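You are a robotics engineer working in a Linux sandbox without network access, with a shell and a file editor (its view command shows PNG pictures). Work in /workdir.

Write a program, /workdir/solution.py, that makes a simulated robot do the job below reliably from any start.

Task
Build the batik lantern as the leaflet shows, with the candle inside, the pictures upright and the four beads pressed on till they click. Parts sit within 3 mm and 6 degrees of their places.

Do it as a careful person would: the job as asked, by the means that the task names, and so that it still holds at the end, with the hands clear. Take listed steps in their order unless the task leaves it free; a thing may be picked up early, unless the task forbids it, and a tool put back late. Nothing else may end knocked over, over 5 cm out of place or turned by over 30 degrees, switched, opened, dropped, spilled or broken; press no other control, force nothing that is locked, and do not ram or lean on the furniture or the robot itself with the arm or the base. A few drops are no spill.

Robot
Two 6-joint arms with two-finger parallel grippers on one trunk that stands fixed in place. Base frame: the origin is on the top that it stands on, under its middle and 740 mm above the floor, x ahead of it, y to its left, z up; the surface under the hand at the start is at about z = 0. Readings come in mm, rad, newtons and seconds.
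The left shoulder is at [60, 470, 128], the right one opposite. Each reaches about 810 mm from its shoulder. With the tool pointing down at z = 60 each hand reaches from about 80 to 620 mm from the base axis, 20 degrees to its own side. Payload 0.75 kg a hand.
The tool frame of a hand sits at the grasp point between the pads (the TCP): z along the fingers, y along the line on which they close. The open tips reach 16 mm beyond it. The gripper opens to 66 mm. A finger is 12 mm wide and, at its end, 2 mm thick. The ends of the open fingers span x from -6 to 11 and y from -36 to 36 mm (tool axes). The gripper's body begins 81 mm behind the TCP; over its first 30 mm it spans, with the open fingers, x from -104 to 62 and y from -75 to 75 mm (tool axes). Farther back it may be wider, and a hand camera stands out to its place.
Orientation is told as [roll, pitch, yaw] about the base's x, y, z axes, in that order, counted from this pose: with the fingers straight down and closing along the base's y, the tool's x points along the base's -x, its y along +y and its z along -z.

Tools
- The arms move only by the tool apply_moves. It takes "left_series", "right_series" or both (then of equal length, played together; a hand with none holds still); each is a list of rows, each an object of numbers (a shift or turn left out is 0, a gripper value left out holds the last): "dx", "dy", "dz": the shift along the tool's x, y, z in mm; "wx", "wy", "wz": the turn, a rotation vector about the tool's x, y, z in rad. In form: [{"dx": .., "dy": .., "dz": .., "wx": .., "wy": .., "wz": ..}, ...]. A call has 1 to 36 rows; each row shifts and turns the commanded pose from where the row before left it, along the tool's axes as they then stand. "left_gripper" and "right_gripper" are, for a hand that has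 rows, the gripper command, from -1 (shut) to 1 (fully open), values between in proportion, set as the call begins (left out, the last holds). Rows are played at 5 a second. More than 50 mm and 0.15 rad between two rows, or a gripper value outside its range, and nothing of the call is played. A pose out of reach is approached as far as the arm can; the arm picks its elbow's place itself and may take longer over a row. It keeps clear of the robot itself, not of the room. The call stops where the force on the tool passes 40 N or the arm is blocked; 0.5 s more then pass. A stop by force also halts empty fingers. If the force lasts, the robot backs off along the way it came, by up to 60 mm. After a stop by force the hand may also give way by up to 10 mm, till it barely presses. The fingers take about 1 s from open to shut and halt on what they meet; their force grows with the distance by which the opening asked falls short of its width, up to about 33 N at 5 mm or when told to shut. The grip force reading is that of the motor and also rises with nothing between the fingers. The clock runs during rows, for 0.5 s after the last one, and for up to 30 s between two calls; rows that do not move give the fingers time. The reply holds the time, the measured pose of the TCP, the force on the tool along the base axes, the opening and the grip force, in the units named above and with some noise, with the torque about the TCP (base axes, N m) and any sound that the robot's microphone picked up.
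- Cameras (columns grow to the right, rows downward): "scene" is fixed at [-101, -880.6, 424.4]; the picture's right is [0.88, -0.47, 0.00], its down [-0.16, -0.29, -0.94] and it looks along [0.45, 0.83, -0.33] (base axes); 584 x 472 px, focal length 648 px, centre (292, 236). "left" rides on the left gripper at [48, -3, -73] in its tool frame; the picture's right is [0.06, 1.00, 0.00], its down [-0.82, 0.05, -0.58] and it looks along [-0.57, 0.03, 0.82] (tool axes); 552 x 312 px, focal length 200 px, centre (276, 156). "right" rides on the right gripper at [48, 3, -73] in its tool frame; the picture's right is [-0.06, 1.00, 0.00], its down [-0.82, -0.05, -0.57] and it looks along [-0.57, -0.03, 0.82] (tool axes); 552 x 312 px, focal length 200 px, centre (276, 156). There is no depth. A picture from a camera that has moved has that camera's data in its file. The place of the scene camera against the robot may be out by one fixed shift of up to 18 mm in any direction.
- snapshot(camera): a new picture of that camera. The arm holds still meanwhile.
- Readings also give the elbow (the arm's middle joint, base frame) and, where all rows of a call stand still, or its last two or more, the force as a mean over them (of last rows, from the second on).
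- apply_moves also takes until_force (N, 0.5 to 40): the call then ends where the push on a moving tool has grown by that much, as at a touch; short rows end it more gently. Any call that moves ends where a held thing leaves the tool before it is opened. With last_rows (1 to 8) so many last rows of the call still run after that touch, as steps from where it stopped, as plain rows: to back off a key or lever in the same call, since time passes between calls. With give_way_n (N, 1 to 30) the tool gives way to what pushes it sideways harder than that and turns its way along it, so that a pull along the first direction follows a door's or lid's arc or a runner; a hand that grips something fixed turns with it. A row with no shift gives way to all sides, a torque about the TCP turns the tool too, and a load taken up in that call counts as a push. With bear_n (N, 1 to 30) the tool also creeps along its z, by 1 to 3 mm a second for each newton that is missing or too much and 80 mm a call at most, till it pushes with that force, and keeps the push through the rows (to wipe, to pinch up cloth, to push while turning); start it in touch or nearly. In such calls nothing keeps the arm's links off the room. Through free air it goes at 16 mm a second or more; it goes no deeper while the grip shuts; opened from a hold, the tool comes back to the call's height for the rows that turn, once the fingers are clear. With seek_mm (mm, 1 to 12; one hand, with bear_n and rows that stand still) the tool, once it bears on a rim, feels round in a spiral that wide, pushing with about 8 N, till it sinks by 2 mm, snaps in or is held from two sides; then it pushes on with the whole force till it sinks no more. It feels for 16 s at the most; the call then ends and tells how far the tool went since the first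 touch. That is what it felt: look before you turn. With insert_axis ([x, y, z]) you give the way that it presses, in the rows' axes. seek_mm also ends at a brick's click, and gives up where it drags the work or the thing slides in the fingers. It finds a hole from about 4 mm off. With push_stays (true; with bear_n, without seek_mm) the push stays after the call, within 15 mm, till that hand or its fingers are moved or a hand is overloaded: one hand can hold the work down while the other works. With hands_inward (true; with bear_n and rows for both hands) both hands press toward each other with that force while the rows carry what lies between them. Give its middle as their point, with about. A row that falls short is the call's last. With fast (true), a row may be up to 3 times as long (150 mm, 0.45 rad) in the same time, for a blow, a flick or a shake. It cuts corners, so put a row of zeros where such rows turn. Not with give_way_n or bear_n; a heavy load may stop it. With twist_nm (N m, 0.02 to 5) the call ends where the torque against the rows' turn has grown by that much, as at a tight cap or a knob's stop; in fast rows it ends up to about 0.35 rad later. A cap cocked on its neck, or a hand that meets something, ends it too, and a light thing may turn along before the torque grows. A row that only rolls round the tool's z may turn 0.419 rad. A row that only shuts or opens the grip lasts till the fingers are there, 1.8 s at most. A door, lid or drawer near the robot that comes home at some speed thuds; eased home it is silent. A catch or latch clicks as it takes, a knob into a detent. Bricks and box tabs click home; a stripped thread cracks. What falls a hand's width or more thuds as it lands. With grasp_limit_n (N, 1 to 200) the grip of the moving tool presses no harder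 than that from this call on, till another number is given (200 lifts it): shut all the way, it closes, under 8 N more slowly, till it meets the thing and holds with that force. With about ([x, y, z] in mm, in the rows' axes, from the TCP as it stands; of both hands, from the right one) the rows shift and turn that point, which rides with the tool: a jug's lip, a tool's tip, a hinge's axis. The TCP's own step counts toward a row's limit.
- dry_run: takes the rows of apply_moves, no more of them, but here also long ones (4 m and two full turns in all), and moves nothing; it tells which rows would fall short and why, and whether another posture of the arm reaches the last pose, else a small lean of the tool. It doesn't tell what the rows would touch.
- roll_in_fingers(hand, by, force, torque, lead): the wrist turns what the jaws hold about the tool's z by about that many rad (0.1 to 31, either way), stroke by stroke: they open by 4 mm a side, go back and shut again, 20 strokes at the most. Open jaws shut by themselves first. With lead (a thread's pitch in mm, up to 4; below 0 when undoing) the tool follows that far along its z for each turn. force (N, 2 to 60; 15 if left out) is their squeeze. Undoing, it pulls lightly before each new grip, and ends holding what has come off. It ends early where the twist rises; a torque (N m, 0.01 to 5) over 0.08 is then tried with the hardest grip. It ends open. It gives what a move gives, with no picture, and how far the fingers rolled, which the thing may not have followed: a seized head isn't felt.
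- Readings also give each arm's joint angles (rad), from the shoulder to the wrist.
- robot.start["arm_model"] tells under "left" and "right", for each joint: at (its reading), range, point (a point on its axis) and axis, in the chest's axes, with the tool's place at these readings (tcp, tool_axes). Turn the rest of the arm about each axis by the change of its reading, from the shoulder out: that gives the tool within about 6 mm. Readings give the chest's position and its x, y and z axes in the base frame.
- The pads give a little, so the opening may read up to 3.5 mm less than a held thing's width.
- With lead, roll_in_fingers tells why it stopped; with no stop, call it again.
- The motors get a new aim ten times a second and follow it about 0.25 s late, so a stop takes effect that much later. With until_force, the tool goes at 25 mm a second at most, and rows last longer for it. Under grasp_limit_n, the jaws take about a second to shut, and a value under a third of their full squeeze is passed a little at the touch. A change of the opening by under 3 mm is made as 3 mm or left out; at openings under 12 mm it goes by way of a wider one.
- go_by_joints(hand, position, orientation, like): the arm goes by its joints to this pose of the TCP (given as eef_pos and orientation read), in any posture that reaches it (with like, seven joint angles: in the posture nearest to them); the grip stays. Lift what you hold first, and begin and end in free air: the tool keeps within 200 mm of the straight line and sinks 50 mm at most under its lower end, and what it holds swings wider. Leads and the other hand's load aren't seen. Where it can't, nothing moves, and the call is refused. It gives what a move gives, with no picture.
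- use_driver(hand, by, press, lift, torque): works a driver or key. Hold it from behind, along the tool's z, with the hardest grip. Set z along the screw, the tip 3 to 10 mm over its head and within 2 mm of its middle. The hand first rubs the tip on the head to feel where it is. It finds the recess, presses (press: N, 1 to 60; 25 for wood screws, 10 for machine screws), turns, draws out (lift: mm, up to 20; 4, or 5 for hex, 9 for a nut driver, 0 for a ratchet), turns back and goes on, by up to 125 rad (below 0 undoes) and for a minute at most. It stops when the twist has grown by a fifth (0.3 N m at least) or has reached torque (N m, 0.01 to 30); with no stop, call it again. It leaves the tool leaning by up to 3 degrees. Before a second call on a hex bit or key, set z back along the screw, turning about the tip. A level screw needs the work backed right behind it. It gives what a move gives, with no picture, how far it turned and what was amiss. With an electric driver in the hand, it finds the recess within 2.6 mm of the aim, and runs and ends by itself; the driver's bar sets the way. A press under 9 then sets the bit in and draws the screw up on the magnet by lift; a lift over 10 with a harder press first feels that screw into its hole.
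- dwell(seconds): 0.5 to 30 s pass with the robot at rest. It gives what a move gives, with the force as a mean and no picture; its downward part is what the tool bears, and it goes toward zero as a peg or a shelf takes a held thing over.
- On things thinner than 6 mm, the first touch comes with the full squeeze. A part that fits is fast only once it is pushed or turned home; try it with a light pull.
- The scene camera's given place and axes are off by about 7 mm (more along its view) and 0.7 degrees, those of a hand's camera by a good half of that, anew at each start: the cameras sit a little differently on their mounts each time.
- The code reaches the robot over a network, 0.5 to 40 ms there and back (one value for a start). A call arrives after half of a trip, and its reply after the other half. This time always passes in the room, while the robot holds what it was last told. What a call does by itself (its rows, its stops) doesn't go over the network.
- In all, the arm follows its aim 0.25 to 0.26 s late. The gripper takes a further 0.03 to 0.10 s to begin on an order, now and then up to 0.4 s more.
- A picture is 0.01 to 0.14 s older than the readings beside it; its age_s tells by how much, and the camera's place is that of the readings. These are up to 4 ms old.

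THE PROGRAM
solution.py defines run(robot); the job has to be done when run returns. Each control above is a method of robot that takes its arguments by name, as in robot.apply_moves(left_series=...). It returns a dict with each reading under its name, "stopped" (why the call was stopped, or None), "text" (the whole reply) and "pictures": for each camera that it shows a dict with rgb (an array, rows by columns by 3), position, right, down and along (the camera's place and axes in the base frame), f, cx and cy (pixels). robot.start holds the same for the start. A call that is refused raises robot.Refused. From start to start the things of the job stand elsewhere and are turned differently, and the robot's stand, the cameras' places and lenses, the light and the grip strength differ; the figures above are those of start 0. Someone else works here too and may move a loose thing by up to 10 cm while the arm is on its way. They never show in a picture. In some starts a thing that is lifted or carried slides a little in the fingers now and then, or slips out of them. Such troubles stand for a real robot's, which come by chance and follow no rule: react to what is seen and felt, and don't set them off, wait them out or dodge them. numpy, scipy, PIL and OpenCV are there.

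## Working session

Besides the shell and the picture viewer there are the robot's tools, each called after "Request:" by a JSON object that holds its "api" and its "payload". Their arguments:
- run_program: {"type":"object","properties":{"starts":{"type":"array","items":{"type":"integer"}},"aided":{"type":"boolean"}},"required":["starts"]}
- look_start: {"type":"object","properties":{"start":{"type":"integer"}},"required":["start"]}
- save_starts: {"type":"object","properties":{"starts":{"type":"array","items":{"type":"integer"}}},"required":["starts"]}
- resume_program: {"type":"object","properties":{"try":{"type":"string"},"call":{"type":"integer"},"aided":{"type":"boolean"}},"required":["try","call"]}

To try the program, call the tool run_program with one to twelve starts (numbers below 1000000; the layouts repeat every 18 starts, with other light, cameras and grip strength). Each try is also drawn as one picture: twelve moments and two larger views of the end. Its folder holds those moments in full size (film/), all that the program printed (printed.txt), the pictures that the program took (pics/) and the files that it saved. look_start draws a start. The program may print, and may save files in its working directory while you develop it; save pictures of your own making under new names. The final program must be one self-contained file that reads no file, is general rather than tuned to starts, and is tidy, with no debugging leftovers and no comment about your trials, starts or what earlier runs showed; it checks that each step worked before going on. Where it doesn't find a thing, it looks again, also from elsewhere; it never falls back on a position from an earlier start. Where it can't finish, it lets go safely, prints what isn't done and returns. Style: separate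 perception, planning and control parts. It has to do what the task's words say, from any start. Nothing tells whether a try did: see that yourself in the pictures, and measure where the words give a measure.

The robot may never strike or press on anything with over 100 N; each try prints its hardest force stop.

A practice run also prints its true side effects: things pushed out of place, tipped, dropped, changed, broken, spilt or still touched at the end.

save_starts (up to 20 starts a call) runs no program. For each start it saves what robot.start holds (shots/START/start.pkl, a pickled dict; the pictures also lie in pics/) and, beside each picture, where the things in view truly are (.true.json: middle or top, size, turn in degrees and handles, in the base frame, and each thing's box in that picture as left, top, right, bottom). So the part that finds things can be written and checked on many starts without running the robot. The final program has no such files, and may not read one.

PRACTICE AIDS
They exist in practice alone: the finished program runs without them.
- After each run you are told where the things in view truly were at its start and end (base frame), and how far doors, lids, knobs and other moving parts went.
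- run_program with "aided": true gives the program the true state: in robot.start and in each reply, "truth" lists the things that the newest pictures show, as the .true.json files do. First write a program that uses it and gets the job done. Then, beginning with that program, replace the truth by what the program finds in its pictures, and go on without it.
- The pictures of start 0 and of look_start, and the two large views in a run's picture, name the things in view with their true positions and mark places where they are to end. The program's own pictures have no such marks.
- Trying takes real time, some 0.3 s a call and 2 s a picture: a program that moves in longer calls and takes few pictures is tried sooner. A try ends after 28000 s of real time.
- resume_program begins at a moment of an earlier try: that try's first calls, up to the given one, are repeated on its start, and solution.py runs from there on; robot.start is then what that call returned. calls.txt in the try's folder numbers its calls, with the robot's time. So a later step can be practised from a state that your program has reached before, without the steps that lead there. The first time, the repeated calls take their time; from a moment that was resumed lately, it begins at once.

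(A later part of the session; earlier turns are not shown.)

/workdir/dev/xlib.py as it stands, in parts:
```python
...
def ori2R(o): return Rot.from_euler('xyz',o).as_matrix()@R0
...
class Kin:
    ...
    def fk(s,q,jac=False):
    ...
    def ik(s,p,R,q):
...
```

View /workdir/v/a.png

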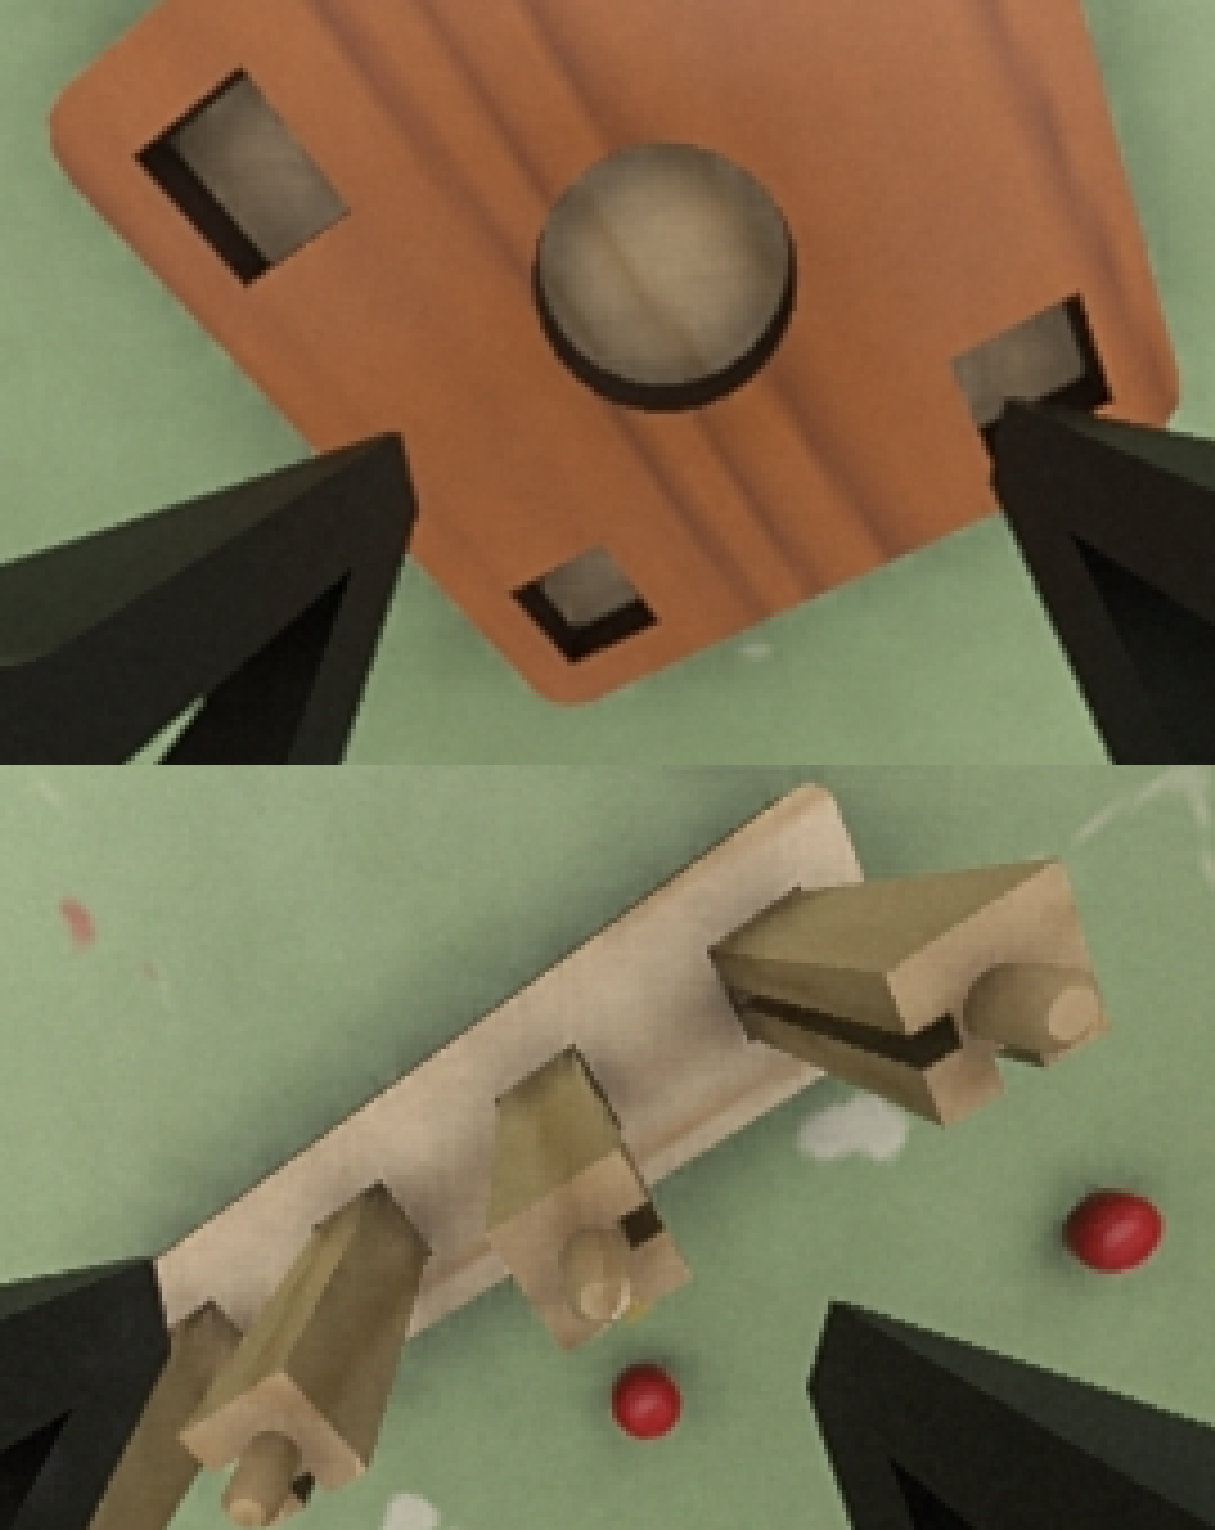

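```bash
cd /workdir; python3 - <<'E'
import sys;sys.path.insert(0,'dev')
from xlib import *
st,rec=pickle.load(open('runs/006_start1/rec.pkl','rb'))
np.set_printoptions(precision=1,suppress=True,linewidth=200)
for h in('left',):
    K=Kin(st,h);R=[r for r in rec if r[0]==h]
    q0=R[0][2];m0=None
    for _,tag,q,r,s in R:
        qq,_=K.ik(np.array(r[h+'_eef_pos']),ori2R(r[h+'_orientation']),q)
        qm=np.array(r[h+'_joint angles'])[K.IDX]
        if m0 is None:m0=qq
        print(tag,(q-q0)*1000,(qq-m0)*1000,np.array(r[h+'_contact_force']))
E
```

```text
-1 [0. 0. 0. 0. 0. 0.] [0. 0. 0. 0. 0. 0.] [ 3.3 -8.6  2.2]
0 [6. 0. 0. 0. 0. 0.] [ 2.1 -2.3  2.9  2.3 -5.2 -2. ] [ 2.9 -8.8  1.7]
0 [12.  0.  0.  0.  0.  0.] [ 7.7 -2.2  1.7  3.2 -3.9 -2.4] [ 1.6 -2.5 -0.9]
0 [18.  0.  0.  0.  0.  0.] [15.2 -2.4  0.4  1.3 -2.9 -1.9] [ 0.1 -1.3 -2.1]
0 [24.  0.  0.  0.  0.  0.] [22.7 -5.2  4.4  1.9 -5.9 -0.3] [ 0.1 -1.1 -1.2]
0 [18.  0.  0.  0.  0.  0.] [21.8 -5.1  3.1  1.9 -4.8 -1.2] [ 2.6 -6.7  1.2]
0 [12.  0.  0.  0.  0.  0.] [15.8 -4.7  0.8  2.1 -3.9 -1.3] [ 0.8 -2.9 -0.6]
0 [6. 0. 0. 0. 0. 0.] [ 9.1 -4.6  1.1  2.4 -5.1 -0.9] [ 3.9 -8.3  1.4]
0 [0. 0. 0. 0. 0. 0.] [ 2.6 -5.   2.   2.1 -4.7 -1.5] [ 1.8 -8.5  1.9]
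0 [-6.  0.  0.  0.  0.  0.] [-4.1 -6.5  4.4  2.7 -7.6 -2.2] [ 2.4 -6.3  0.4]
0 [-12.   0.   0.   0.   0.   0.] [-10.4  -7.5   6.8   0.7  -9.5  -1.4] [ 2.5 -6.   1.6]
0 [-18.   0.   0.   0.   0.   0.] [-16.9  -8.6   7.9   0.7  -9.5  -3.9] [ 1.6 -6.   1. ]
0 [-24.   0.   0.   0.   0.   0.] [-24.1  -7.7   5.4   0.7  -8.   -5.1] [ 3.4 -7.2  1.1]
0 [-18.   0.   0.   0.   0.   0.] [-22.4  -9.5   7.7   1.3 -10.2   0.6] [ 1.5 -3.  -1. ]
0 [-12.   0.   0.   0.   0.   0.] [-14.1 -10.1   2.   -2.4  -1.9  -0.2] [-0.5  2.3 -2.7]
0 [-6.  0.  0.  0.  0.  0.] [-10.9 -10.7   2.    3.2  -2.8  -0.1] [-0.4 -0.8 -1.2]
0 [0. 0. 0. 0. 0. 0.] [  0.5 -10.1   0.4  -2.   -1.2   2.4] [ 1.4 -3.3  0.6]
1 [0. 6. 0. 0. 0. 0.] [  0.6 -10.6   1.2  -2.   -1.5   2.5] [ 2.  -4.2  0.9]
1 [ 0. 12.  0.  0.  0.  0.] [  0.4 -11.8   3.1  -0.   -5.8   2.3] [-0.1  3.3 -2.2]
1 [ 0. 18.  0.  0.  0.  0.] [  0.4 -11.8   3.4  -0.   -6.1   2.3] [-1.1  0.9  0.5]
1 [ 0. 24.  0.  0.  0.  0.] [  0.2 -10.    1.1   0.4  -3.4   2.1] [-1.   0.1  0.9]
1 [ 0. 18.  0.  0.  0.  0.] [  0.8 -10.2   2.    1.4  -3.9   2.7] [ 1.5 -3.7  3.4]
1 [ 0. 12.  0.  0.  0.  0.] [ 0.7 -9.1  0.7 -0.1 -2.   2.6] [ 0.1 -0.9 -0.2]
1 [0. 6. 0. 0. 0. 0.] [  0.5 -10.7   2.9   0.4  -4.5   2.4] [ 0.5 -2.5 -0.5]
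1 [0. 0. 0. 0. 0. 0.] [  0.1 -11.    0.1   0.6   1.7   1.9] [-1.4  3.5 -2.7]
1 [ 0. -6.  0.  0.  0.  0.] [  0.5 -11.3  -0.4  -0.1   1.3   2.3] [ 3.  -4.2 -0.4]
1 [  0. -12.   0.   0.   0.   0.] [  0.8 -11.6  -1.3   1.4   0.8   2.5] [ 3.4 -7.1  1.1]
1 [  0. -18.   0.   0.   0.   0.] [  0.4 -16.   -2.5  -0.2   0.8   2.1] [ 2.7 -7.3  0.7]
1 [  0. -24.   0.   0.   0.   0.] [  1.2 -18.5   0.2  -0.2   0.6   2.9] [ 0.2  1.4 -3.4]
1 [  0. -18.   0.   0.   0.   0.] [  0.5 -19.7   0.8   0.9  -2.7   0.2] [ 3.7 -9.8  1.5]
1 [  0. -12.   0.   0.   0.   0.] [  1.1 -20.4   2.   -0.5  -5.6   0.9] [ 3.6 -8.7  1.9]
1 [ 0. -6.  0.  0.  0.  0.] [  1.3 -20.6   1.9  -0.5  -5.3   1.1] [ 0.5 -2.  -0.3]
1 [0. 0. 0. 0. 0. 0.] [  0.4 -20.2   4.9   0.3 -11.7   0.2] [ 2.  -4.4  2.1]
2 [0. 0. 6. 0. 0. 0.] [  1.1 -20.6   5.8   1.7  -9.7   0.9] [ 1.7 -3.5  1.3]
2 [ 0.  0. 12.  0.  0.  0.] [  0.9 -20.1   6.2   1.7  -3.2   0.6] [ 1.4 -1.   0.8]
2 [ 0.  0. 18.  0.  0.  0.] [  1.3 -20.7  23.    1.9  -9.    1.3] [ 2.4 -5.3  2.5]
2 [ 0.  0. 24.  0.  0.  0.] [  0.3 -21.8  26.1   3.3  -8.6   0.3] [ 1.  -1.  -0.5]
2 [ 0.  0. 18.  0.  0.  0.] [  0.9 -20.5  21.7   0.8  -4.1   0.9] [-1.8  5.4 -1. ]
2 [ 0.  0. 12.  0.  0.  0.] [  0.8 -20.   19.9   0.8  -2.8   0.8] [-2.1  4.2 -2. ]
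2 [0. 0. 6. 0. 0. 0.] [  1.  -20.9  14.2   0.9  -7.6   0.9] [-3.2  3.9 -3. ]
2 [0. 0. 0. 0. 0. 0.] [  0.8 -20.8   3.3   0.4  -2.1   2.6] [-2.6  5.2 -3.3]
2 [ 0.  0. -6.  0.  0.  0.] [  0.4 -20.9   0.1   1.4  -2.6   2. ] [-3.   5.4 -2.1]
2 [  0.   0. -12.   0.   0.   0.] [  0.7 -20.6  -7.1   1.1  -2.    2.3] [-0.7  1.3 -0.7]
2 [  0.   0. -18.   0.   0.   0.] [  1.7 -22.1  -5.4   0.3  -6.7   3.3] [-0.2 -0.6  0.8]
2 [  0.   0. -24.   0.   0.   0.] [  2.  -20.3 -16.9   0.2  -4.2   3.3] [-1.1  2.3 -1.1]
2 [  0.   0. -18.   0.   0.   0.] [  2.  -21.1 -13.3   0.8  -9.    3.3] [ 2.7 -5.4  2.8]
2 [  0.   0. -12.   0.   0.   0.] [  1.9 -20.4 -11.4   1.6  -7.1   3.3] [ 1.4 -3.2  1.2]
2 [ 0.  0. -6.  0.  0.  0.] [  1.9 -21.5  -9.    2.2  -3.1   3.3] [ 0.4 -0.1 -0.8]
2 [0. 0. 0. 0. 0. 0.] [  1.9 -20.2  -8.    1.1  -1.5   3.4] [ 2.1 -4.6  2.5]
3 [ 0.  0.  0. 15.  0.  0.] [  1.4 -20.3  -5.4  15.2  -2.2   2.8] [ 1.3 -2.9  2. ]
3 [ 0.  0.  0. 30.  0.  0.] [  1.7 -22.2  -2.   27.8  -4.4   3. ] [ 1.2 -3.8  1.9]
3 [ 0.  0.  0. 45.  0.  0.] [  2.2 -22.   -1.5  40.2  -4.7   3.4] [-0.2 -0.4  1.1]
3 [ 0.  0.  0. 60.  0.  0.] [  2.1 -21.5  -1.8  53.8  -5.3   3.2] [ 0.3  1.3 -0.8]
3 [ 0.  0.  0. 45.  0.  0.] [  1.6 -21.5  -0.2  47.9  -4.3   2.8] [ 1.4 -4.4  2.2]
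3 [ 0.  0.  0. 30.  0.  0.] [  1.5 -21.   -1.2  34.5  -4.4   2.7] [-0.6  2.4 -1.6]
3 [ 0.  0.  0. 15.  0.  0.] [  2.2 -23.    2.3  18.   -6.4   3.6] [0.2 0.3 0. ]
3 [0. 0. 0. 0. 0. 0.] [  1.7 -20.6  -2.2   5.1  -2.7   3.3] [-1.6  1.9  0. ]
3 [  0.   0.   0. -15.   0.   0.] [  1.4 -21.1  -2.1  -9.1  -3.2   3.2] [-1.8  2.  -1.6]
3 [  0.   0.   0. -30.   0.   0.] [  1.5 -20.2  -3.1 -23.7  -2.9   3.6] [-1.2  2.9 -1.3]
3 [  0.   0.   0. -45.   0.   0.] [  1.4 -21.4  -1.1 -43.4  -4.1   2. ] [ 0.  -1.5  0.7]
3 [  0.   0.   0. -60.   0.   0.] [  1.4 -21.1  -0.3 -56.3  -3.6   2.5] [ 0.7 -5.3  1.6]
3 [  0.   0.   0. -45.   0.   0.] [  1.2 -21.2   1.8 -49.3  -4.7   2.2] [ 2.  -4.9  2.1]
3 [  0.   0.   0. -30.   0.   0.] [  2.2 -22.3   3.9 -31.8  -4.9   2.7] [-0.6  1.1 -0.4]
3 [  0.   0.   0. -15.   0.   0.] [  2.  -20.    0.7 -17.5  -3.2   2. ] [-0.7  0.2  0.1]
3 [0. 0. 0. 0. 0. 0.] [  2.  -22.7   4.7  -2.4  -6.5   3.8] [ 0.3  1.5 -1. ]
4 [ 0.  0.  0.  0. 15.  0.] [  1.6 -21.6   4.8   2.   10.2   3.2] [-2.2  3.6 -1.6]
4 [ 0.  0.  0.  0. 30.  0.] [  1.9 -21.9   5.5   3.2  20.5   3.4] [-0.7  1.8 -0.8]
4 [ 0.  0.  0.  0. 45.  0.] [  1.6 -21.8   4.9   2.5  27.1   3.1] [ 1.4 -3.7  0.9]
4 [ 0.  0.  0.  0. 60.  0.] [  2.2 -22.5   5.9   1.5  49.3   3.3] [-0.4  2.7 -1.3]
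4 [ 0.  0.  0.  0. 45.  0.] [  1.6 -21.1  -2.5   2.6  48.2   2.6] [-0.5  0.2  1.3]
4 [ 0.  0.  0.  0. 30.  0.] [  2.1 -22.1  -1.4   1.2  31.1   3.5] [-0.1 -0.9  0.7]
4 [ 0.  0.  0.  0. 15.  0.] [  1.7 -21.2  -2.    0.1  15.9   3.2] [ 0.5 -0.2  0.7]
4 [0. 0. 0. 0. 0. 0.] [  2.3 -22.3   3.   -0.5  -4.7   4. ] [ 1.5 -1.9  0.9]
4 [  0.   0.   0.   0. -15.   0.] [  2.  -20.7   1.5   0.6 -19.9   3.8] [ 2.2 -5.3  1.6]
4 [  0.   0.   0.   0. -30.   0.] [  1.9 -22.2   3.6  -3.2 -29.    1.7] [-0.2  0.2 -0.2]
4 [  0.   0.   0.   0. -45.   0.] [  2.1 -23.3   5.5  -2.6 -43.2   1.8] [-0.3  2.3  0.3]
4 [  0.   0.   0.   0. -60.   0.] [  1.8 -19.5  -1.6  -0.8 -58.    3.3] [-0.3 -1.7  0. ]
4 [  0.   0.   0.   0. -45.   0.] [  1.7 -21.1   1.5  -0.  -50.9   3.3] [-1.1  3.1 -1.7]
4 [  0.   0.   0.   0. -30.   0.] [  1.6 -21.8   2.5   0.1 -43.9   1.3] [ 0.8 -0.2 -0.4]
4 [  0.   0.   0.   0. -15.   0.] [  2.2 -20.7   1.   -0.7 -22.1   1.9] [-1.4  0.4  0.3]
4 [0. 0. 0. 0. 0. 0.] [  2.2 -21.    3.9  -0.8 -13.2   2. ] [ 0.3 -1.   0.4]
5 [ 0.  0.  0.  0.  0. 15.] [  2.3 -21.    2.9   1.8  -6.1  11. ] [-0.7  1.2 -1.3]
5 [ 0.  0.  0.  0.  0. 30.] [  3.  -22.6   5.2  -1.6  -8.4  27.8] [ 0.  -0.1 -0.4]
5 [ 0.  0.  0.  0.  0. 45.] [  2.8 -22.8   6.2  -3.4  -9.3  43.7] [ 0.3 -1.5  1. ]
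5 [ 0.  0.  0.  0.  0. 60.] [  2.1 -22.1   6.4   3.   -6.4  53.8] [ 0.9 -3.   1. ]
5 [ 0.  0.  0.  0.  0. 45.] [  2.1 -21.8  -0.6   2.2  -1.1  46.7] [-2.   5.9 -2.6]
5 [ 0.  0.  0.  0.  0. 30.] [  2.3 -22.3   0.3   0.1  -2.2  35. ] [ 1.3 -2.3  1.7]
5 [ 0.  0.  0.  0.  0. 15.] [  2.4 -22.3   1.8  -2.2  -3.5  19.1] [ 1.1 -2.9  1.2]
5 [0. 0. 0. 0. 0. 0.] [  2.7 -21.8   1.5   0.8  -4.4   4.3] [ 1.2 -1.3  1.3]
5 [  0.   0.   0.   0.   0. -15.] [  2.4 -22.6   3.5  -0.4  -6.2 -11.9] [ 1.4 -2.3  0.7]
5 [  0.   0.   0.   0.   0. -30.] [  2.8 -22.1   2.8  -2.7  -5.9 -25.4] [ 1.5 -2.1  1.7]
5 [  0.   0.   0.   0.   0. -45.] [  2.5 -21.9   2.4  -1.   -5.6 -42.7] [-0.6  2.9 -2.6]
5 [  0.   0.   0.   0.   0. -60.] [  1.8 -21.6   2.2  -1.4  -5.1 -57.4] [ 0.3 -2.7  1.5]
5 [  0.   0.   0.   0.   0. -45.] [  1.4 -22.2   1.5   0.8  -4.  -52.9] [-2.8  7.3 -2.4]
5 [  0.   0.   0.   0.   0. -30.] [  2.3 -21.5   0.4  -0.8  -3.6 -29. ] [ 1.6 -1.4  1. ]
5 [  0.   0.   0.   0.   0. -15.] [  2.6 -20.7  -0.6  -1.   -2.3 -18.8] [-0.7  0.9  0.1]
5 [0. 0. 0. 0. 0. 0.] [  2.4 -21.   -0.1  -2.8  -2.7  -4.9] [ 0.2 -2.1  1. ]
```

```bash
cd /workdir; python3 - <<'E'
import sys;sys.path.insert(0,'dev')
from xlib import *
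st,rec=pickle.load(open('runs/006_start1/rec.pkl','rb'))
np.set_printoptions(precision=1,suppress=True,linewidth=200)
for h in('right',):
    K=Kin(st,h);R=[r for r in rec if r[0]==h]
    q0=R[0][2];m0=None
    for _,tag,q,r,s in R[:66]:
        qm=np.array(r[h+'_joint angles'])[K.IDX]
        P=s['pictures'][h];C=np.array([P['right'],P['down'],P['along']]).T
        Rt=ori2R(r[h+'_orientation'])
        if m0 is None:m0=qm;C0=Rt.T@C
        Pf,Rf=K.fk(qm)
        print(tag,(q-q0)*1000,(qm-m0)*1000,Pf-r[h+'_eef_pos'],1000*Rot.from_matrix(Rf@Rt.T).as_rotvec(),Rt.T@(P['position']-np.array(r[h+'_eef_pos'])),1000*Rot.from_matrix(Rt.T@C@C0.T).as_rotvec())
E
```

```text
-1 [0. 0. 0. 0. 0. 0.] [0. 0. 0. 0. 0. 0.] [0.3 0.3 0.3] [ 0.  -0.6  0.4] [ 47.1   3.4 -73. ] [ 0. -0.  0.]
0 [6. 0. 0. 0. 0. 0.] [0. 0. 0. 0. 0. 4.] [0.5 0.  0.1] [ 0.1 -0.7 -1.6] [ 47.4   3.3 -72.9] [-0.3 -0.   0.6]
0 [12.  0.  0.  0.  0.  0.] [6. 0. 0. 1. 0. 4.] [ 0.4  0.2 -0. ] [0.4 0.2 0.3] [ 47.4   3.4 -72.8] [-0.7  0.6 -0.4]
0 [18.  0.  0.  0.  0.  0.] [11.  0.  0.  1.  0.  4.] [ 0.3  0.3 -0. ] [ 0.4 -1.8  0.3] [ 47.5   3.2 -72.9] [-1.1 -0.4 -0.1]
0 [24.  0.  0.  0.  0.  0.] [20.  0.  1.  0.  0.  4.] [-0.2  0.  -0.3] [-0.9 -0.4  0.4] [ 47.4   3.2 -73. ] [-0.5  0.1  0.4]
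0 [18.  0.  0.  0.  0.  0.] [16.  0.  0.  0.  2. -1.] [ 0.4  0.1 -0.1] [ 0.1  0.1 -1.6] [ 47.5   3.4 -72.9] [-1.1  1.   0.1]
0 [12.  0.  0.  0.  0.  0.] [11.  0.  0.  3. -2. -1.] [ 0.1  0.5 -0.2] [ 0.9 -0.4  0.2] [ 47.7   3.3 -73. ] [-0.5 -0.4 -0.6]
0 [6. 0. 0. 0. 0. 0.] [ 7.  0.  0. -2.  0. -1.] [ 0.5  0.1 -0.6] [-0.7 -0.5 -0.5] [ 47.5   3.2 -73. ] [-1.  -0.2 -0.1]
0 [0. 0. 0. 0. 0. 0.] [-1.  0. -2.  0.  2. -1.] [ 0.4 -0.1 -0.5] [-2.   1.4  0.3] [ 47.2   3.2 -72.8] [ 0.   0.6 -1.2]
0 [-6.  0.  0.  0.  0.  0.] [-7.  0. -2.  1.  2. -1.] [ 0.9 -0.1 -0.4] [-1.7  0.3 -0.7] [ 47.3   3.4 -72.9] [-0.4 -0.2 -0.4]
0 [-12.   0.   0.   0.   0.   0.] [-14.  -2.  -2.   3.   2.  -1.] [ 0.6 -0.1  0.2] [ 0.9 -0.4 -0.9] [ 47.5   3.2 -72.8] [-1.6 -0.8  0.1]
0 [-18.   0.   0.   0.   0.   0.] [-17.  -2.  -4.   0.   2.   0.] [0.  0.2 0.5] [ 2.8  0.  -0.7] [ 47.6   3.  -72.7] [-1.9 -0.2  0.1]
0 [-24.   0.   0.   0.   0.   0.] [-24.  -2.  -4.   1.   2.   0.] [-0.1  0.3  0.3] [1.1 1.  0.2] [ 47.5   3.4 -73. ] [-0.9  1.3 -0.3]
0 [-18.   0.   0.   0.   0.   0.] [-24.  -2.  -5.   1.   4.   2.] [ 0.3 -0.3  0.3] [ 0.2  1.3 -1.8] [ 47.5   3.3 -72.9] [-1.6  1.1  0.5]
0 [-12.   0.   0.   0.   0.   0.] [-19.   0.  -5.   3.   4.   2.] [ 0.2 -0.3 -0.8] [-3.   1.8  0.1] [ 47.2   3.2 -72.8] [-0.4  0.8 -0.6]
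0 [-6.  0.  0.  0.  0.  0.] [-10.   0.  -4.   0.  -2.   2.] [-0.   0.5 -0.5] [0.7 1.3 1.4] [ 47.2   3.2 -73.1] [-1.1  1.  -1.4]
0 [0. 0. 0. 0. 0. 0.] [-7. -2. -4.  0. -2.  2.] [1.  0.1 0.7] [ 2.6 -1.3 -1.6] [ 47.4   3.3 -73.1] [-1.4  0.4  0.5]
1 [0. 6. 0. 0. 0. 0.] [-5. -2.  1.  1. -5.  2.] [0.2 0.3 0.6] [1.  0.3 0.4] [ 47.5   3.3 -73.1] [-0.4  1.  -0.3]
1 [ 0. 12.  0.  0.  0.  0.] [-5.  0.  1.  1. -3.  2.] [ 0.2  0.1 -0.2] [-0.8  1.6  0.4] [ 47.5   3.2 -73. ] [-1.3  1.5 -0.4]
1 [ 0. 18.  0.  0.  0.  0.] [-5.  0.  1.  1. -3.  2.] [ 0.3  0.1 -0. ] [-0.8 -0.4  0.4] [ 47.6   3.3 -72.9] [-0.8 -0.3 -0.6]
1 [ 0. 24.  0.  0.  0.  0.] [-5.  3.  3.  1. -5.  2.] [ 0.2 -0.2 -0. ] [-0.6  0.6  0.5] [ 47.3   3.2 -73.1] [-1.2  0.5 -0.6]
1 [ 0. 18.  0.  0.  0.  0.] [-5.  5.  1.  1. -2.  2.] [0.5 0.3 0.2] [ 2.6 -0.4  0.5] [ 47.6   3.5 -72.8] [-2.1  0.4 -0.7]
1 [ 0. 12.  0.  0.  0.  0.] [-5.  5. -2.  1.  4.  2.] [ 0.6  0.1 -0.1] [-0.2 -0.4  0.3] [ 47.3   3.4 -72.6] [-1.   0.  -0.5]
1 [0. 6. 0. 0. 0. 0.] [-5.  5. -4.  3.  4.  2.] [0.7 0.3 0.3] [2.3 0.8 0.2] [ 47.2   3.3 -72.7] [-2.   1.2 -0.5]
1 [0. 0. 0. 0. 0. 0.] [-1.  5. -4.  0.  2.  4.] [0.1 0.4 0.1] [0.2 0.2 0.4] [ 47.2   3.3 -72.8] [0.5 0.9 0.6]
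1 [ 0. -6.  0.  0.  0.  0.] [-1.  5. -4.  3.  2.  4.] [-0.1  0.1  0. ] [-1.8 -0.9  1.2] [ 47.6   3.4 -73. ] [-0.6 -0.3 -0.2]
1 [  0. -12.   0.   0.   0.   0.] [-1.  5. -4.  1.  0.  4.] [ 0.1  0.4 -0.1] [-0.5 -1.5  1.3] [ 47.7   3.4 -73.1] [-1.3 -0.  -0.4]
1 [  0. -18.   0.   0.   0.   0.] [-1.  3. -4.  1.  0.  4.] [0.2 0.4 0.5] [ 1.3 -2.1  1.3] [ 47.7   3.4 -73. ] [-1.6 -0.2 -0.5]
1 [  0. -24.   0.   0.   0.   0.] [-1. -5.  0.  1. -2.  4.] [ 0.1 -0.   0. ] [-0.  -1.1  0.3] [ 47.5   3.  -73. ] [-1.  -0.   0.7]
1 [  0. -18.   0.   0.   0.   0.] [-1. -5.  1.  1. -3.  4.] [-0.  -0.3 -0.5] [-2.  -0.1  0.3] [ 47.4   3.  -73.1] [-1.   0.1  0.7]
1 [  0. -12.   0.   0.   0.   0.] [-1. -5.  1.  0. -3.  4.] [-0.5  0.2 -0.7] [-1.4  2.9  0.3] [ 47.4   3.3 -72.8] [-1.6  1.4 -0.1]
1 [ 0. -6.  0.  0.  0.  0.] [-1. -7.  1.  0. -3.  4.] [-0.3  0.1  0.3] [-0.4 -0.7  0.3] [ 47.5   3.4 -72.7] [-1.  -0.4  0.1]
1 [0. 0. 0. 0. 0. 0.] [-1. -7.  1.  0. -2.  4.] [-0.2  0.4  0.3] [0.6 0.6 0.3] [ 47.2   3.5 -73. ] [-0.5  1.6  0.4]
2 [0. 0. 6. 0. 0. 0.] [-1. -7.  3.  0. -2.  4.] [-0.2 -0.1 -0. ] [-1.3 -0.7  0.3] [ 47.2   3.3 -72.8] [-0.1 -0.1  0.5]
2 [ 0.  0. 12.  0.  0.  0.] [-1. -5. 10.  0. -5.  4.] [-0.3  0.2 -0.5] [-1.9 -0.8  0.5] [ 47.4   3.4 -72.9] [-0.4 -0.2  0.3]
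2 [ 0.  0. 18.  0.  0.  0.] [-1. -5. 12.  1. -2.  4.] [-0.5  0.4 -0.7] [-0.3 -0.2  0.4] [ 47.5   3.5 -72.7] [-1.9 -0.6  0.4]
2 [ 0.  0. 24.  0.  0.  0.] [-1. -5. 19.  1. -2.  4.] [-0.3  0.4 -0.6] [0.  1.2 1.5] [ 47.6   3.2 -73. ] [-1.7  0.9 -0.7]
2 [ 0.  0. 18.  0.  0.  0.] [-3. -5. 19.  1.  0.  4.] [ 0.8 -0.2 -0.7] [-1.8 -0.2 -0.5] [ 47.6   3.3 -73. ] [-0.9  0.6 -0.5]
2 [ 0.  0. 12.  0.  0.  0.] [-3. -5. 15.  1.  2.  4.] [ 0.7  0.1 -0.5] [ 0.1 -0.8 -0.6] [ 47.5   3.3 -72.9] [-1.8  0.3  0. ]
2 [0. 0. 6. 0. 0. 0.] [-3. -5. 12.  0.  0.  4.] [ 0.6  0.  -0.5] [-1.6  1.6 -1.5] [ 47.2   3.4 -72.7] [-0.5  0.9  0.5]
2 [0. 0. 0. 0. 0. 0.] [-3. -5.  5.  1.  0.  4.] [ 0.4 -0.3 -0.8] [-1.6  0.2 -1.7] [ 47.7   3.3 -72.8] [-1.4  0.4  0.7]
2 [ 0.  0. -6.  0.  0.  0.] [-3. -5. -2.  0. -2.  4.] [ 0.5 -0.  -0.7] [-1.5  1.3 -1.7] [ 47.2   3.6 -72.9] [-0.6  0.8  1. ]
2 [  0.   0. -12.   0.   0.   0.] [ -3.  -5. -12.   1.   2.   4.] [ 0.4  0.2 -0.2] [-0.5  0.2  0. ] [ 47.4   3.5 -73. ] [-1.7  0.6 -0.7]
2 [  0.   0. -18.   0.   0.   0.] [ -3.  -5. -18.   0.  -3.   4.] [ 0.2  0.2 -0.4] [0.6 0.7 0. ] [ 47.4   3.4 -72.7] [-1.6 -0.5 -0.5]
2 [  0.   0. -24.   0.   0.   0.] [ -3.  -5. -21.   0.  -2.   4.] [ 0.3 -0.1 -0.6] [ 0.5 -0.  -0. ] [ 47.6   3.3 -73. ] [-1.5  0.6 -0.5]
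2 [  0.   0. -18.   0.   0.   0.] [ -3.  -5. -21.   0.  -2.   4.] [ 0.3 -0.2 -0.6] [-1.5 -0.  -0.1] [ 47.6   3.4 -73. ] [ 0.1  0.6 -0.4]
2 [  0.   0. -12.   0.   0.   0.] [ -3.  -5. -21.   0.  -2.   4.] [ 0.3 -0.1 -0.3] [ 0.5  1.  -0. ] [ 47.6   3.2 -73. ] [-1.2  1.9 -0.4]
2 [ 0.  0. -6.  0.  0.  0.] [ -3.  -5. -19.   0.  -2.   4.] [ 0.4  0.  -0.4] [ 0.6 -0.3 -0. ] [ 47.5   3.2 -73. ] [-1.2  0.5 -0.4]
2 [0. 0. 0. 0. 0. 0.] [-3. -5. -7.  0. -3.  4.] [ 0.6 -0.1 -0.2] [-1.8 -0.7  0.2] [ 47.4   3.4 -72.8] [ 0.1 -0.1 -1. ]
3 [ 0.  0.  0. 15.  0.  0.] [-3. -5. -5. 15. -3.  4.] [ 0.4 -0.1 -0.4] [-1.7  0.1 -0.6] [ 47.8   3.4 -72.7] [-0.   1.  -0.3]
3 [ 0.  0.  0. 30.  0.  0.] [-3. -5. -2. 24. -3.  4.] [0.6 0.  0.2] [ 0.4 -0.4 -1.1] [ 47.2   3.  -73. ] [-1.2  0.   0.2]
3 [ 0.  0.  0. 45.  0.  0.] [-3. -5. -2. 43.  2.  4.] [0.6 0.2 0.1] [-0.1  0.1 -0.1] [ 47.4   3.3 -73. ] [-0.1  0.8 -0.7]
3 [ 0.  0.  0. 60.  0.  0.] [-3. -5.  0. 59.  2.  4.] [ 0.5 -0.3 -0.5] [-1.7 -0.1 -0.8] [ 47.4   3.3 -72.9] [-0.8  0.2  0. ]
3 [ 0.  0.  0. 45.  0.  0.] [-3. -5.  0. 47. -2.  4.] [ 0.5  0.  -0.3] [-0.9 -0.8 -0.3] [ 47.4   3.2 -73. ] [-0.3 -0.1 -0.6]
3 [ 0.  0.  0. 30.  0.  0.] [-3. -5.  0. 33.  0.  4.] [ 0.8 -0.3 -0.4] [-1.4  0.7  0.4] [ 47.2   3.3 -73. ] [-1.2  0.8 -1.1]
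3 [ 0.  0.  0. 15.  0.  0.] [-3. -5. -2. 21.  0.  4.] [ 0.3  0.6 -0. ] [ 1.6  0.7 -0.9] [ 47.3   3.5 -72.8] [-0.9  0.7  0.2]
3 [0. 0. 0. 0. 0. 0.] [-3. -5.  1.  5.  2.  4.] [ 0.4 -0.2 -0.3] [-1.4  1.3 -0. ] [ 47.3   3.3 -72.8] [-0.5  1.  -0.3]
3 [  0.   0.   0. -15.   0.   0.] [-3. -5.  1. -9. -2.  4.] [ 0.4 -0.1 -0.1] [-0.3 -0.2 -1. ] [ 47.4   3.2 -72.9] [-1.1  0.7  0.6]
3 [  0.   0.   0. -30.   0.   0.] [ -3.  -5.   1. -30.  -3.   4.] [ 0.1  0.  -0.2] [-1.3 -0.3 -0.6] [ 47.7   3.6 -72.8] [-0.8 -0.   0. ]
3 [  0.   0.   0. -45.   0.   0.] [ -3.  -5.   0. -42.  -2.   4.] [0.2 0.2 0. ] [-0.3  1.4  0.3] [ 47.5   3.4 -73.1] [-0.6  1.3 -0.6]
3 [  0.   0.   0. -60.   0.   0.] [ -3.  -5.   0. -55.  -3.  -1.] [ 0.2 -0.2 -0.1] [-0.  -0.9 -1.6] [ 47.6   3.1 -72.8] [-1.4 -0.4  1. ]
3 [  0.   0.   0. -45.   0.   0.] [ -3.  -5.   0. -44.  -3.  -1.] [ 0.4 -0.1  0.1] [-0.3  1.4 -0.5] [ 47.1   3.3 -73.3] [-1.2  1.4 -0.1]
3 [  0.   0.   0. -30.   0.   0.] [ -3.  -5.   1. -34.  -5.  -1.] [0.2 0.3 0. ] [ 1.  -0.5 -1.2] [ 47.4   3.4 -73.2] [-1.5 -0.2  0.9]
3 [  0.   0.   0. -15.   0.   0.] [ -3.  -5.   1. -14.  -5.  -1.] [ 0.2  0.1 -0.1] [ 0.7  1.3 -0.6] [ 47.3   3.2 -73. ] [-1.1  0.7 -0.3]
3 [0. 0. 0. 0. 0. 0.] [-3. -5.  8. -6. -9. -1.] [ 0.4  0.1 -0.2] [-1.4 -1.2 -1.1] [ 47.4   3.2 -72.9] [-0.3 -0.1  0.6]
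4 [ 0.  0.  0.  0. 15.  0.] [-3. -5.  8. -6.  4. -1.] [ 0.3 -0.1 -0.4] [-1.6 -0.9 -1.2] [ 47.7   3.3 -72.8] [0.  0.4 0.8]
```

```bash
cd /workdir; mkdir -p src; cat > src/a_geometry.py <<'E'
import itertools

import cv2
import numpy as np
from scipy.optimize import least_squares
from scipy.spatial import ConvexHull
from scipy.spatial.transform import Rotation

# ======================================================================================
# Geometry: poses are 4 x 4 matrices, lengths are in mm and angles in rad.
# ======================================================================================

DEG = np.pi / 180
UP = np.array([0.0, 0.0, 1.0])
TOOL_DOWN = np.diag([-1.0, 1.0, -1.0, 1.0])


def shift(x=0.0, y=0.0, z=0.0):
    pose = np.eye(4)
    pose[:3, 3] = x, y, z
    return pose


def turn(x=0.0, y=0.0, z=0.0):
    """The pose that turns by the rotation vector (x, y, z)."""
    pose = np.eye(4)
    pose[:3, :3] = cv2.Rodrigues(np.array([x, y, z], float))[0]
    return pose


def from_vector(v):
    return shift(*v[:3]) @ turn(*v[3:])


def to_vector(pose):
    return np.r_[pose[:3, 3], Rotation.from_matrix(pose[:3, :3]).as_rotvec()]


def inverse(pose):
    result = np.eye(4)
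    result[:3, :3] = pose[:3, :3].T
    result[:3, 3] = -pose[:3, :3].T @ pose[:3, 3]
    return result


def apply(pose, points):
    return np.asarray(points, float) @ pose[:3, :3].T + pose[:3, 3]


def from_axes(axes, origin):
    pose = shift(*origin)
    pose[:3, :3] = Rotation.from_matrix(np.array(axes, float).T).as_matrix()
    return pose


def flat(x, y, yaw=0.0, z=0.0):
    return shift(x, y, z) @ turn(z=yaw)


def yaw_of(pose):
    return np.arctan2(pose[1, 0] - pose[0, 1], pose[0, 0] + pose[1, 1])


def tilt_of(pose):
    return np.arccos(np.clip(pose[2, 2], -1, 1))


def wrap(angle, period=2 * np.pi):
    return (angle + period / 2) % period - period / 2


def unit(v):
    v = np.asarray(v, float)
    return v / np.maximum(np.linalg.norm(v, axis=-1, keepdims=True), 1e-12)


def heading(angle):
    return np.array([np.cos(angle), np.sin(angle), 0.0])


def gap(a, b):
    """Distance and angle between two poses."""
    v = to_vector(inverse(a) @ b)
    return np.linalg.norm(v[:3]), np.linalg.norm(v[3:])


def blend(a, b, share):
    return a @ from_vector(share * to_vector(inverse(a) @ b))
E
python3 - <<'E'
import cv2,numpy as np,glob
# colour look: table-normalised log chroma scatter
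import pickle
rows=[]
for s in range(18):
    st=pickle.load(open(f'/workdir/shots/{s}/start.pkl','rb'))
    for h in('left','right'):
        im=st['pictures'][h]['rgb'].astype(float)+2
        a=np.log(im[...,0]/im[...,1]);b=np.log(im[...,2]/im[...,1])
        m=(a<-0.03)&(b<-0.1)&(im[...,1]>70)
        m[130:]=0
        t=np.median(im[m],0)
        f=im[280:300,20:60].reshape(-1,3).mean(0)
        n=(im[...,1]-cv2.GaussianBlur(im[...,1],(0,0),1.5))[m]
        print(s,h,t,np.round([np.median(a[m]),np.std(a[m]),np.median(b[m]),np.std(b[m])],3),m.sum(),f.round(),round(1.48*np.median(abs(n)),2))
E
```

```text
0 left [144. 160. 123.] [-0.112  0.013 -0.267  0.018] 51480 [88. 86. 81.] 1.04
0 right [148. 166. 131.] [-0.113  0.012 -0.239  0.022] 41803 [34. 33. 31.] 1.13
1 left [131. 149. 113.] [-0.126  0.012 -0.272  0.018] 56164 [51. 50. 48.] 0.99
1 right [160. 180. 136.] [-0.115  0.013 -0.273  0.02 ] 47535 [35. 35. 31.] 1.47
2 left [172. 189. 144.] [-0.094  0.011 -0.271  0.019] 46876 [34. 33. 30.] 1.12
2 right [127. 140. 105.] [-0.097  0.011 -0.288  0.016] 40155 [29. 27. 24.] 1.08
3 left [132. 148. 111.] [-0.114  0.011 -0.283  0.018] 31857 [27. 27. 26.] 1.16
3 right [127. 140. 102.] [-0.097  0.012 -0.314  0.016] 28891 [114. 108. 103.] 1.75
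4 left [151. 169. 130.] [-0.114  0.014 -0.259  0.021] 50479 [25. 26. 23.] 1.82
4 right [131. 151. 117.] [-0.145  0.016 -0.255  0.017] 41225 [31. 33. 31.] 1.1
5 left [128. 154. 122.] [-0.19   0.023 -0.228  0.021] 47162 [37. 40. 39.] 1.37
5 right [139. 152. 114.] [-0.091  0.015 -0.282  0.022] 42334 [27. 26. 22.] 2.31
6 left [144. 153. 114.] [-0.06   0.01  -0.294  0.017] 53508 [30. 28. 25.] 1.34
6 right [156. 182. 142.] [-0.155  0.016 -0.253  0.019] 53722 [31. 31. 28.] 0.96
7 left [148. 162. 121.] [-0.096  0.009 -0.294  0.013] 59489 [28. 28. 24.] 0.71
7 right [151. 160. 119.] [-0.057  0.007 -0.294  0.017] 51280 [184. 177. 175.] 1.18
8 left [128. 141. 105.] [-0.1    0.011 -0.292  0.017] 46789 [28. 28. 24.] 0.75
8 right [153. 170. 129.] [-0.104  0.009 -0.274  0.018] 54045 [31. 30. 27.] 0.92
9 left [125. 140. 105.] [-0.108  0.011 -0.29   0.017] 67790 [51. 49. 44.] 1.39
9 right [138. 155. 117.] [-0.111  0.01  -0.279  0.017] 59763 [25. 24. 21.] 1.06
10 left [159. 170. 125.] [-0.065  0.007 -0.303  0.016] 51870 [31. 29. 25.] 1.03
10 right [163. 183. 145.] [-0.119  0.011 -0.237  0.019] 50974 [30. 30. 28.] 1.18
11 left [114. 126.  94.] [-0.107  0.012 -0.298  0.019] 60897 [28. 28. 25.] 0.66
11 right [149. 167. 126.] [-0.113  0.013 -0.282  0.018] 52502 [30. 30. 26.] 1.94
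12 left [119. 134.  99.] [-0.118  0.012 -0.306  0.019] 57143 [21. 22. 18.] 1.12
12 right [149. 165. 122.] [-0.102  0.011 -0.294  0.017] 53974 [30. 29. 26.] 1.17
13 left [140. 162. 124.] [-0.144  0.015 -0.269  0.019] 55865 [62. 63. 58.] 1.52
13 right [145. 163. 121.] [-0.112  0.014 -0.294  0.018] 45436 [29. 29. 26.] 2.23
14 left [153. 165. 117.] [-0.075  0.013 -0.342  0.022] 53990 [27. 26. 20.] 2.36
14 right [140. 173. 138.] [-0.216  0.024 -0.226  0.024] 44998 [84. 94. 95.] 2.13
15 left [122. 142. 114.] [-0.158  0.016 -0.22   0.02 ] 53779 [22. 23. 22.] 1.45
15 right [152. 174. 132.] [-0.134  0.012 -0.272  0.017] 52367 [33. 33. 30.] 1.29
16 left [157. 170. 127.] [-0.084  0.008 -0.297  0.015] 56706 [64. 61. 56.] 0.81
16 right [149. 161. 120.] [-0.077  0.012 -0.294  0.019] 47269 [169. 164. 159.] 2.25
17 left [137. 153. 117.] [-0.116  0.015 -0.268  0.019] 53929 [26. 26. 24.] 1.87
17 right [145. 160. 119.] [-0.098  0.012 -0.297  0.022] 50881 [124. 125. 125.] 1.7
```

```bash
cd /workdir; cat > src/b_shapes.py <<'E'

# ======================================================================================
# Perception, part 1: what the parts look like
# ======================================================================================

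ANY, TABLE, ORANGE, BURNT, WOOD, END_GRAIN, PLY, RED, YELLOW, CREAM, PINK, BLUE, BLACK = range(13)


def rectangle(length, width, radius=0.0, centre=(0.0, 0.0)):
    """Counter-clockwise outline, its corners rounded by radius."""
    points = []
    for k, (i, j) in enumerate([(1, 1), (-1, 1), (-1, -1), (1, -1)]):
        for angle in (k + np.linspace(0, 1, 5 if radius else 1)) * np.pi / 2:
            points.append([i * (length / 2 - radius) + radius * np.cos(angle),
                           j * (width / 2 - radius) + radius * np.sin(angle)])
    return np.array(points) + centre


def circle(radius, centre=(0.0, 0.0), count=24):
    angles = np.arange(count) * 2 * np.pi / count
    return radius * np.c_[np.cos(angles), np.sin(angles)] + centre


def ring(outline, z):
    return np.c_[outline, np.full(len(outline), float(z))]


class Shape:
    """Edges with the face to their left and right, and convex blocks that hide things."""

    def __init__(self):
        self.rows = []
        self.blocks = []
        self.corners = []
        self.patches = []
        self._table = None

    def edge(self, a, b, left, right, left_stuff, right_stuff):
        sharp = left @ right < np.cos(40 * DEG) or left_stuff != right_stuff
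        self.rows.append(np.r_[a, b, left, right, left_stuff, right_stuff, sharp])

    def loft(self, rings, side, top=None, bottom=None):
        """Walls through rings that rise; a cap given as None leaves out that rim."""
        rings = np.array(rings)
        after = np.roll(rings, -1, axis=1)
        normals = unit(np.cross(after[1:] - rings[:-1], rings[1:] - after[:-1]))
        sides = np.broadcast_to(side, rings.shape[1])
        for k, stuff in enumerate(sides):
            for i, band in enumerate(normals):
                if np.cross(band[k - 1], band[k]) @ (rings[i + 1, k] - rings[i, k]) > 0:
                    self.edge(rings[i, k], rings[i + 1, k], band[k - 1], band[k], sides[k - 1], stuff)
                if i:
                    self.edge(rings[i, k], after[i, k], band[k], normals[i - 1, k], stuff, stuff)
            if top is not None:
                self.edge(rings[-1, k], after[-1, k], UP, normals[-1, k], top, stuff)
            if bottom is not None:
                self.edge(rings[0, k], after[0, k], normals[0, k], -UP, stuff, bottom)

    def hole(self, outline, z, top):
        points = ring(outline[::-1], z)
        for a, b in zip(points, np.roll(points, -1, axis=0)):
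            self.edge(a, b, UP, unit(np.cross(b - a, UP)), top, ANY)

    def block(self, *rings):
        points = np.vstack(rings)
        self.blocks.append(np.unique(ConvexHull(points).equations.round(5), axis=0))
        self.corners.append(points)

    def patch(self, points, normal, stuff):
        """Points on a face, for the search by colour."""
        self.patches += [np.r_[point, normal, stuff] for point in points]

    @property
    def edges(self):
        if self._table is None:
            self._table = np.array(self.rows).reshape(-1, 15)
        return self._table
E
python3 - <<'E'
import cv2,numpy as np,pickle
def feat(f):
    im=cv2.imread(f)[...,::-1].astype(float)+2
    a=np.log(im[...,0]/im[...,1]);b=np.log(im[...,2]/im[...,1])
    m=(a<-0.03)&(b<-0.1)&(im[...,1]>70);t=np.median(im[m],0)
    L=np.log(im/t);return np.dstack([L[...,0]-L[...,1],L[...,2]-L[...,1],L[...,1]]),im
import glob
tiles=np.zeros((900,900,3),np.uint8)+255
fs=sorted(glob.glob('/workdir/runs/005_start9/pics/0*t.png'))+sorted(glob.glob('/workdir/shots/*/pics/*t.png'))
for f in fs:
    F,im=feat(f);g=cv2.Laplacian(im,-1,ksize=3);ok=(abs(g).max(2)<25)&(F[...,2]>-1.3);ok[130:]=0
    x=((F[...,0][ok]+1)*300).astype(int).clip(0,899);y=((F[...,1][ok]+1.6)*300).astype(int).clip(0,899)
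    tiles[y,x]=im[ok][:,::-1].clip(0,255)
for v in np.arange(-1,2,0.25):
    cv2.putText(tiles,str(v),(int((v+1)*300),895),0,0.4,(0,0,0));cv2.line(tiles,(int((v+1)*300),880),(int((v+1)*300),899),(0,0,0))
for v in np.arange(-1.5,1.4,0.25):
    cv2.putText(tiles,str(v),(0,int((v+1.6)*300)),0,0.4,(0,0,0));cv2.line(tiles,(0,int((v+1.6)*300)),(20,int((v+1.6)*300)),(0,0,0))
cv2.imwrite('/workdir/v/a.png',tiles)
F,_=feat('/workdir/runs/005_start9/pics/007_left.png')
for n,(u,v) in dict(posttop=(1020,900-765),postside=(900,920-765),postside2=(560,1120-765),side3=(370,1300-765),groove=(880,1040-765),rack=(650,1020-765),rack2=(680,1060-765),bead=(1110,1230-765),pin=(1010,1010-765),pintop=(1070,1012-765),finger=(50,1350-765),finger2=(1000,1380-765)).items(): print(n,F[int(v/4.5),int(u/4.5)+160].round(2))
F,_=feat('/workdir/runs/005_start9/pics/040_right.png')
for n,(u,v) in dict(top=(400,200),grain=(715,490),floor=(660,250),floor2=(250,170),wall=(190,210),wall2=(660,398),finger=(100,600)).items(): print(n,F[int(v/4.5)+20,int(u/4.5)+130].round(2))
E
```

```text
posttop [0.26 0.04 0.03]
postside [ 0.24 -0.1  -0.22]
postside2 [ 0.26 -0.19 -0.3 ]
side3 [ 0.28 -0.11 -0.56]
groove [ 0.21 -0.27 -1.41]
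rack [ 0.24  0.11 -0.04]
rack2 [ 0.25  0.08 -0.19]
bead [ 1.05  0.26 -0.97]
pin [ 0.27 -0.08 -0.42]
pintop [ 0.27  0.03 -0.02]
finger [ 0.14  0.12 -1.58]
finger2 [ 0.07  0.04 -1.13]
top [ 0.58 -0.14 -0.5 ]
grain [ 0.61 -0.25 -0.57]
floor [ 0.27  0.02 -0.2 ]
floor2 [ 0.27  0.05 -0.52]
wall [ 0.51 -0.07 -1.8 ]
wall2 [ 0.43 -0.07 -1.8 ]
finger [ 0.1  0.  -1.2]
```

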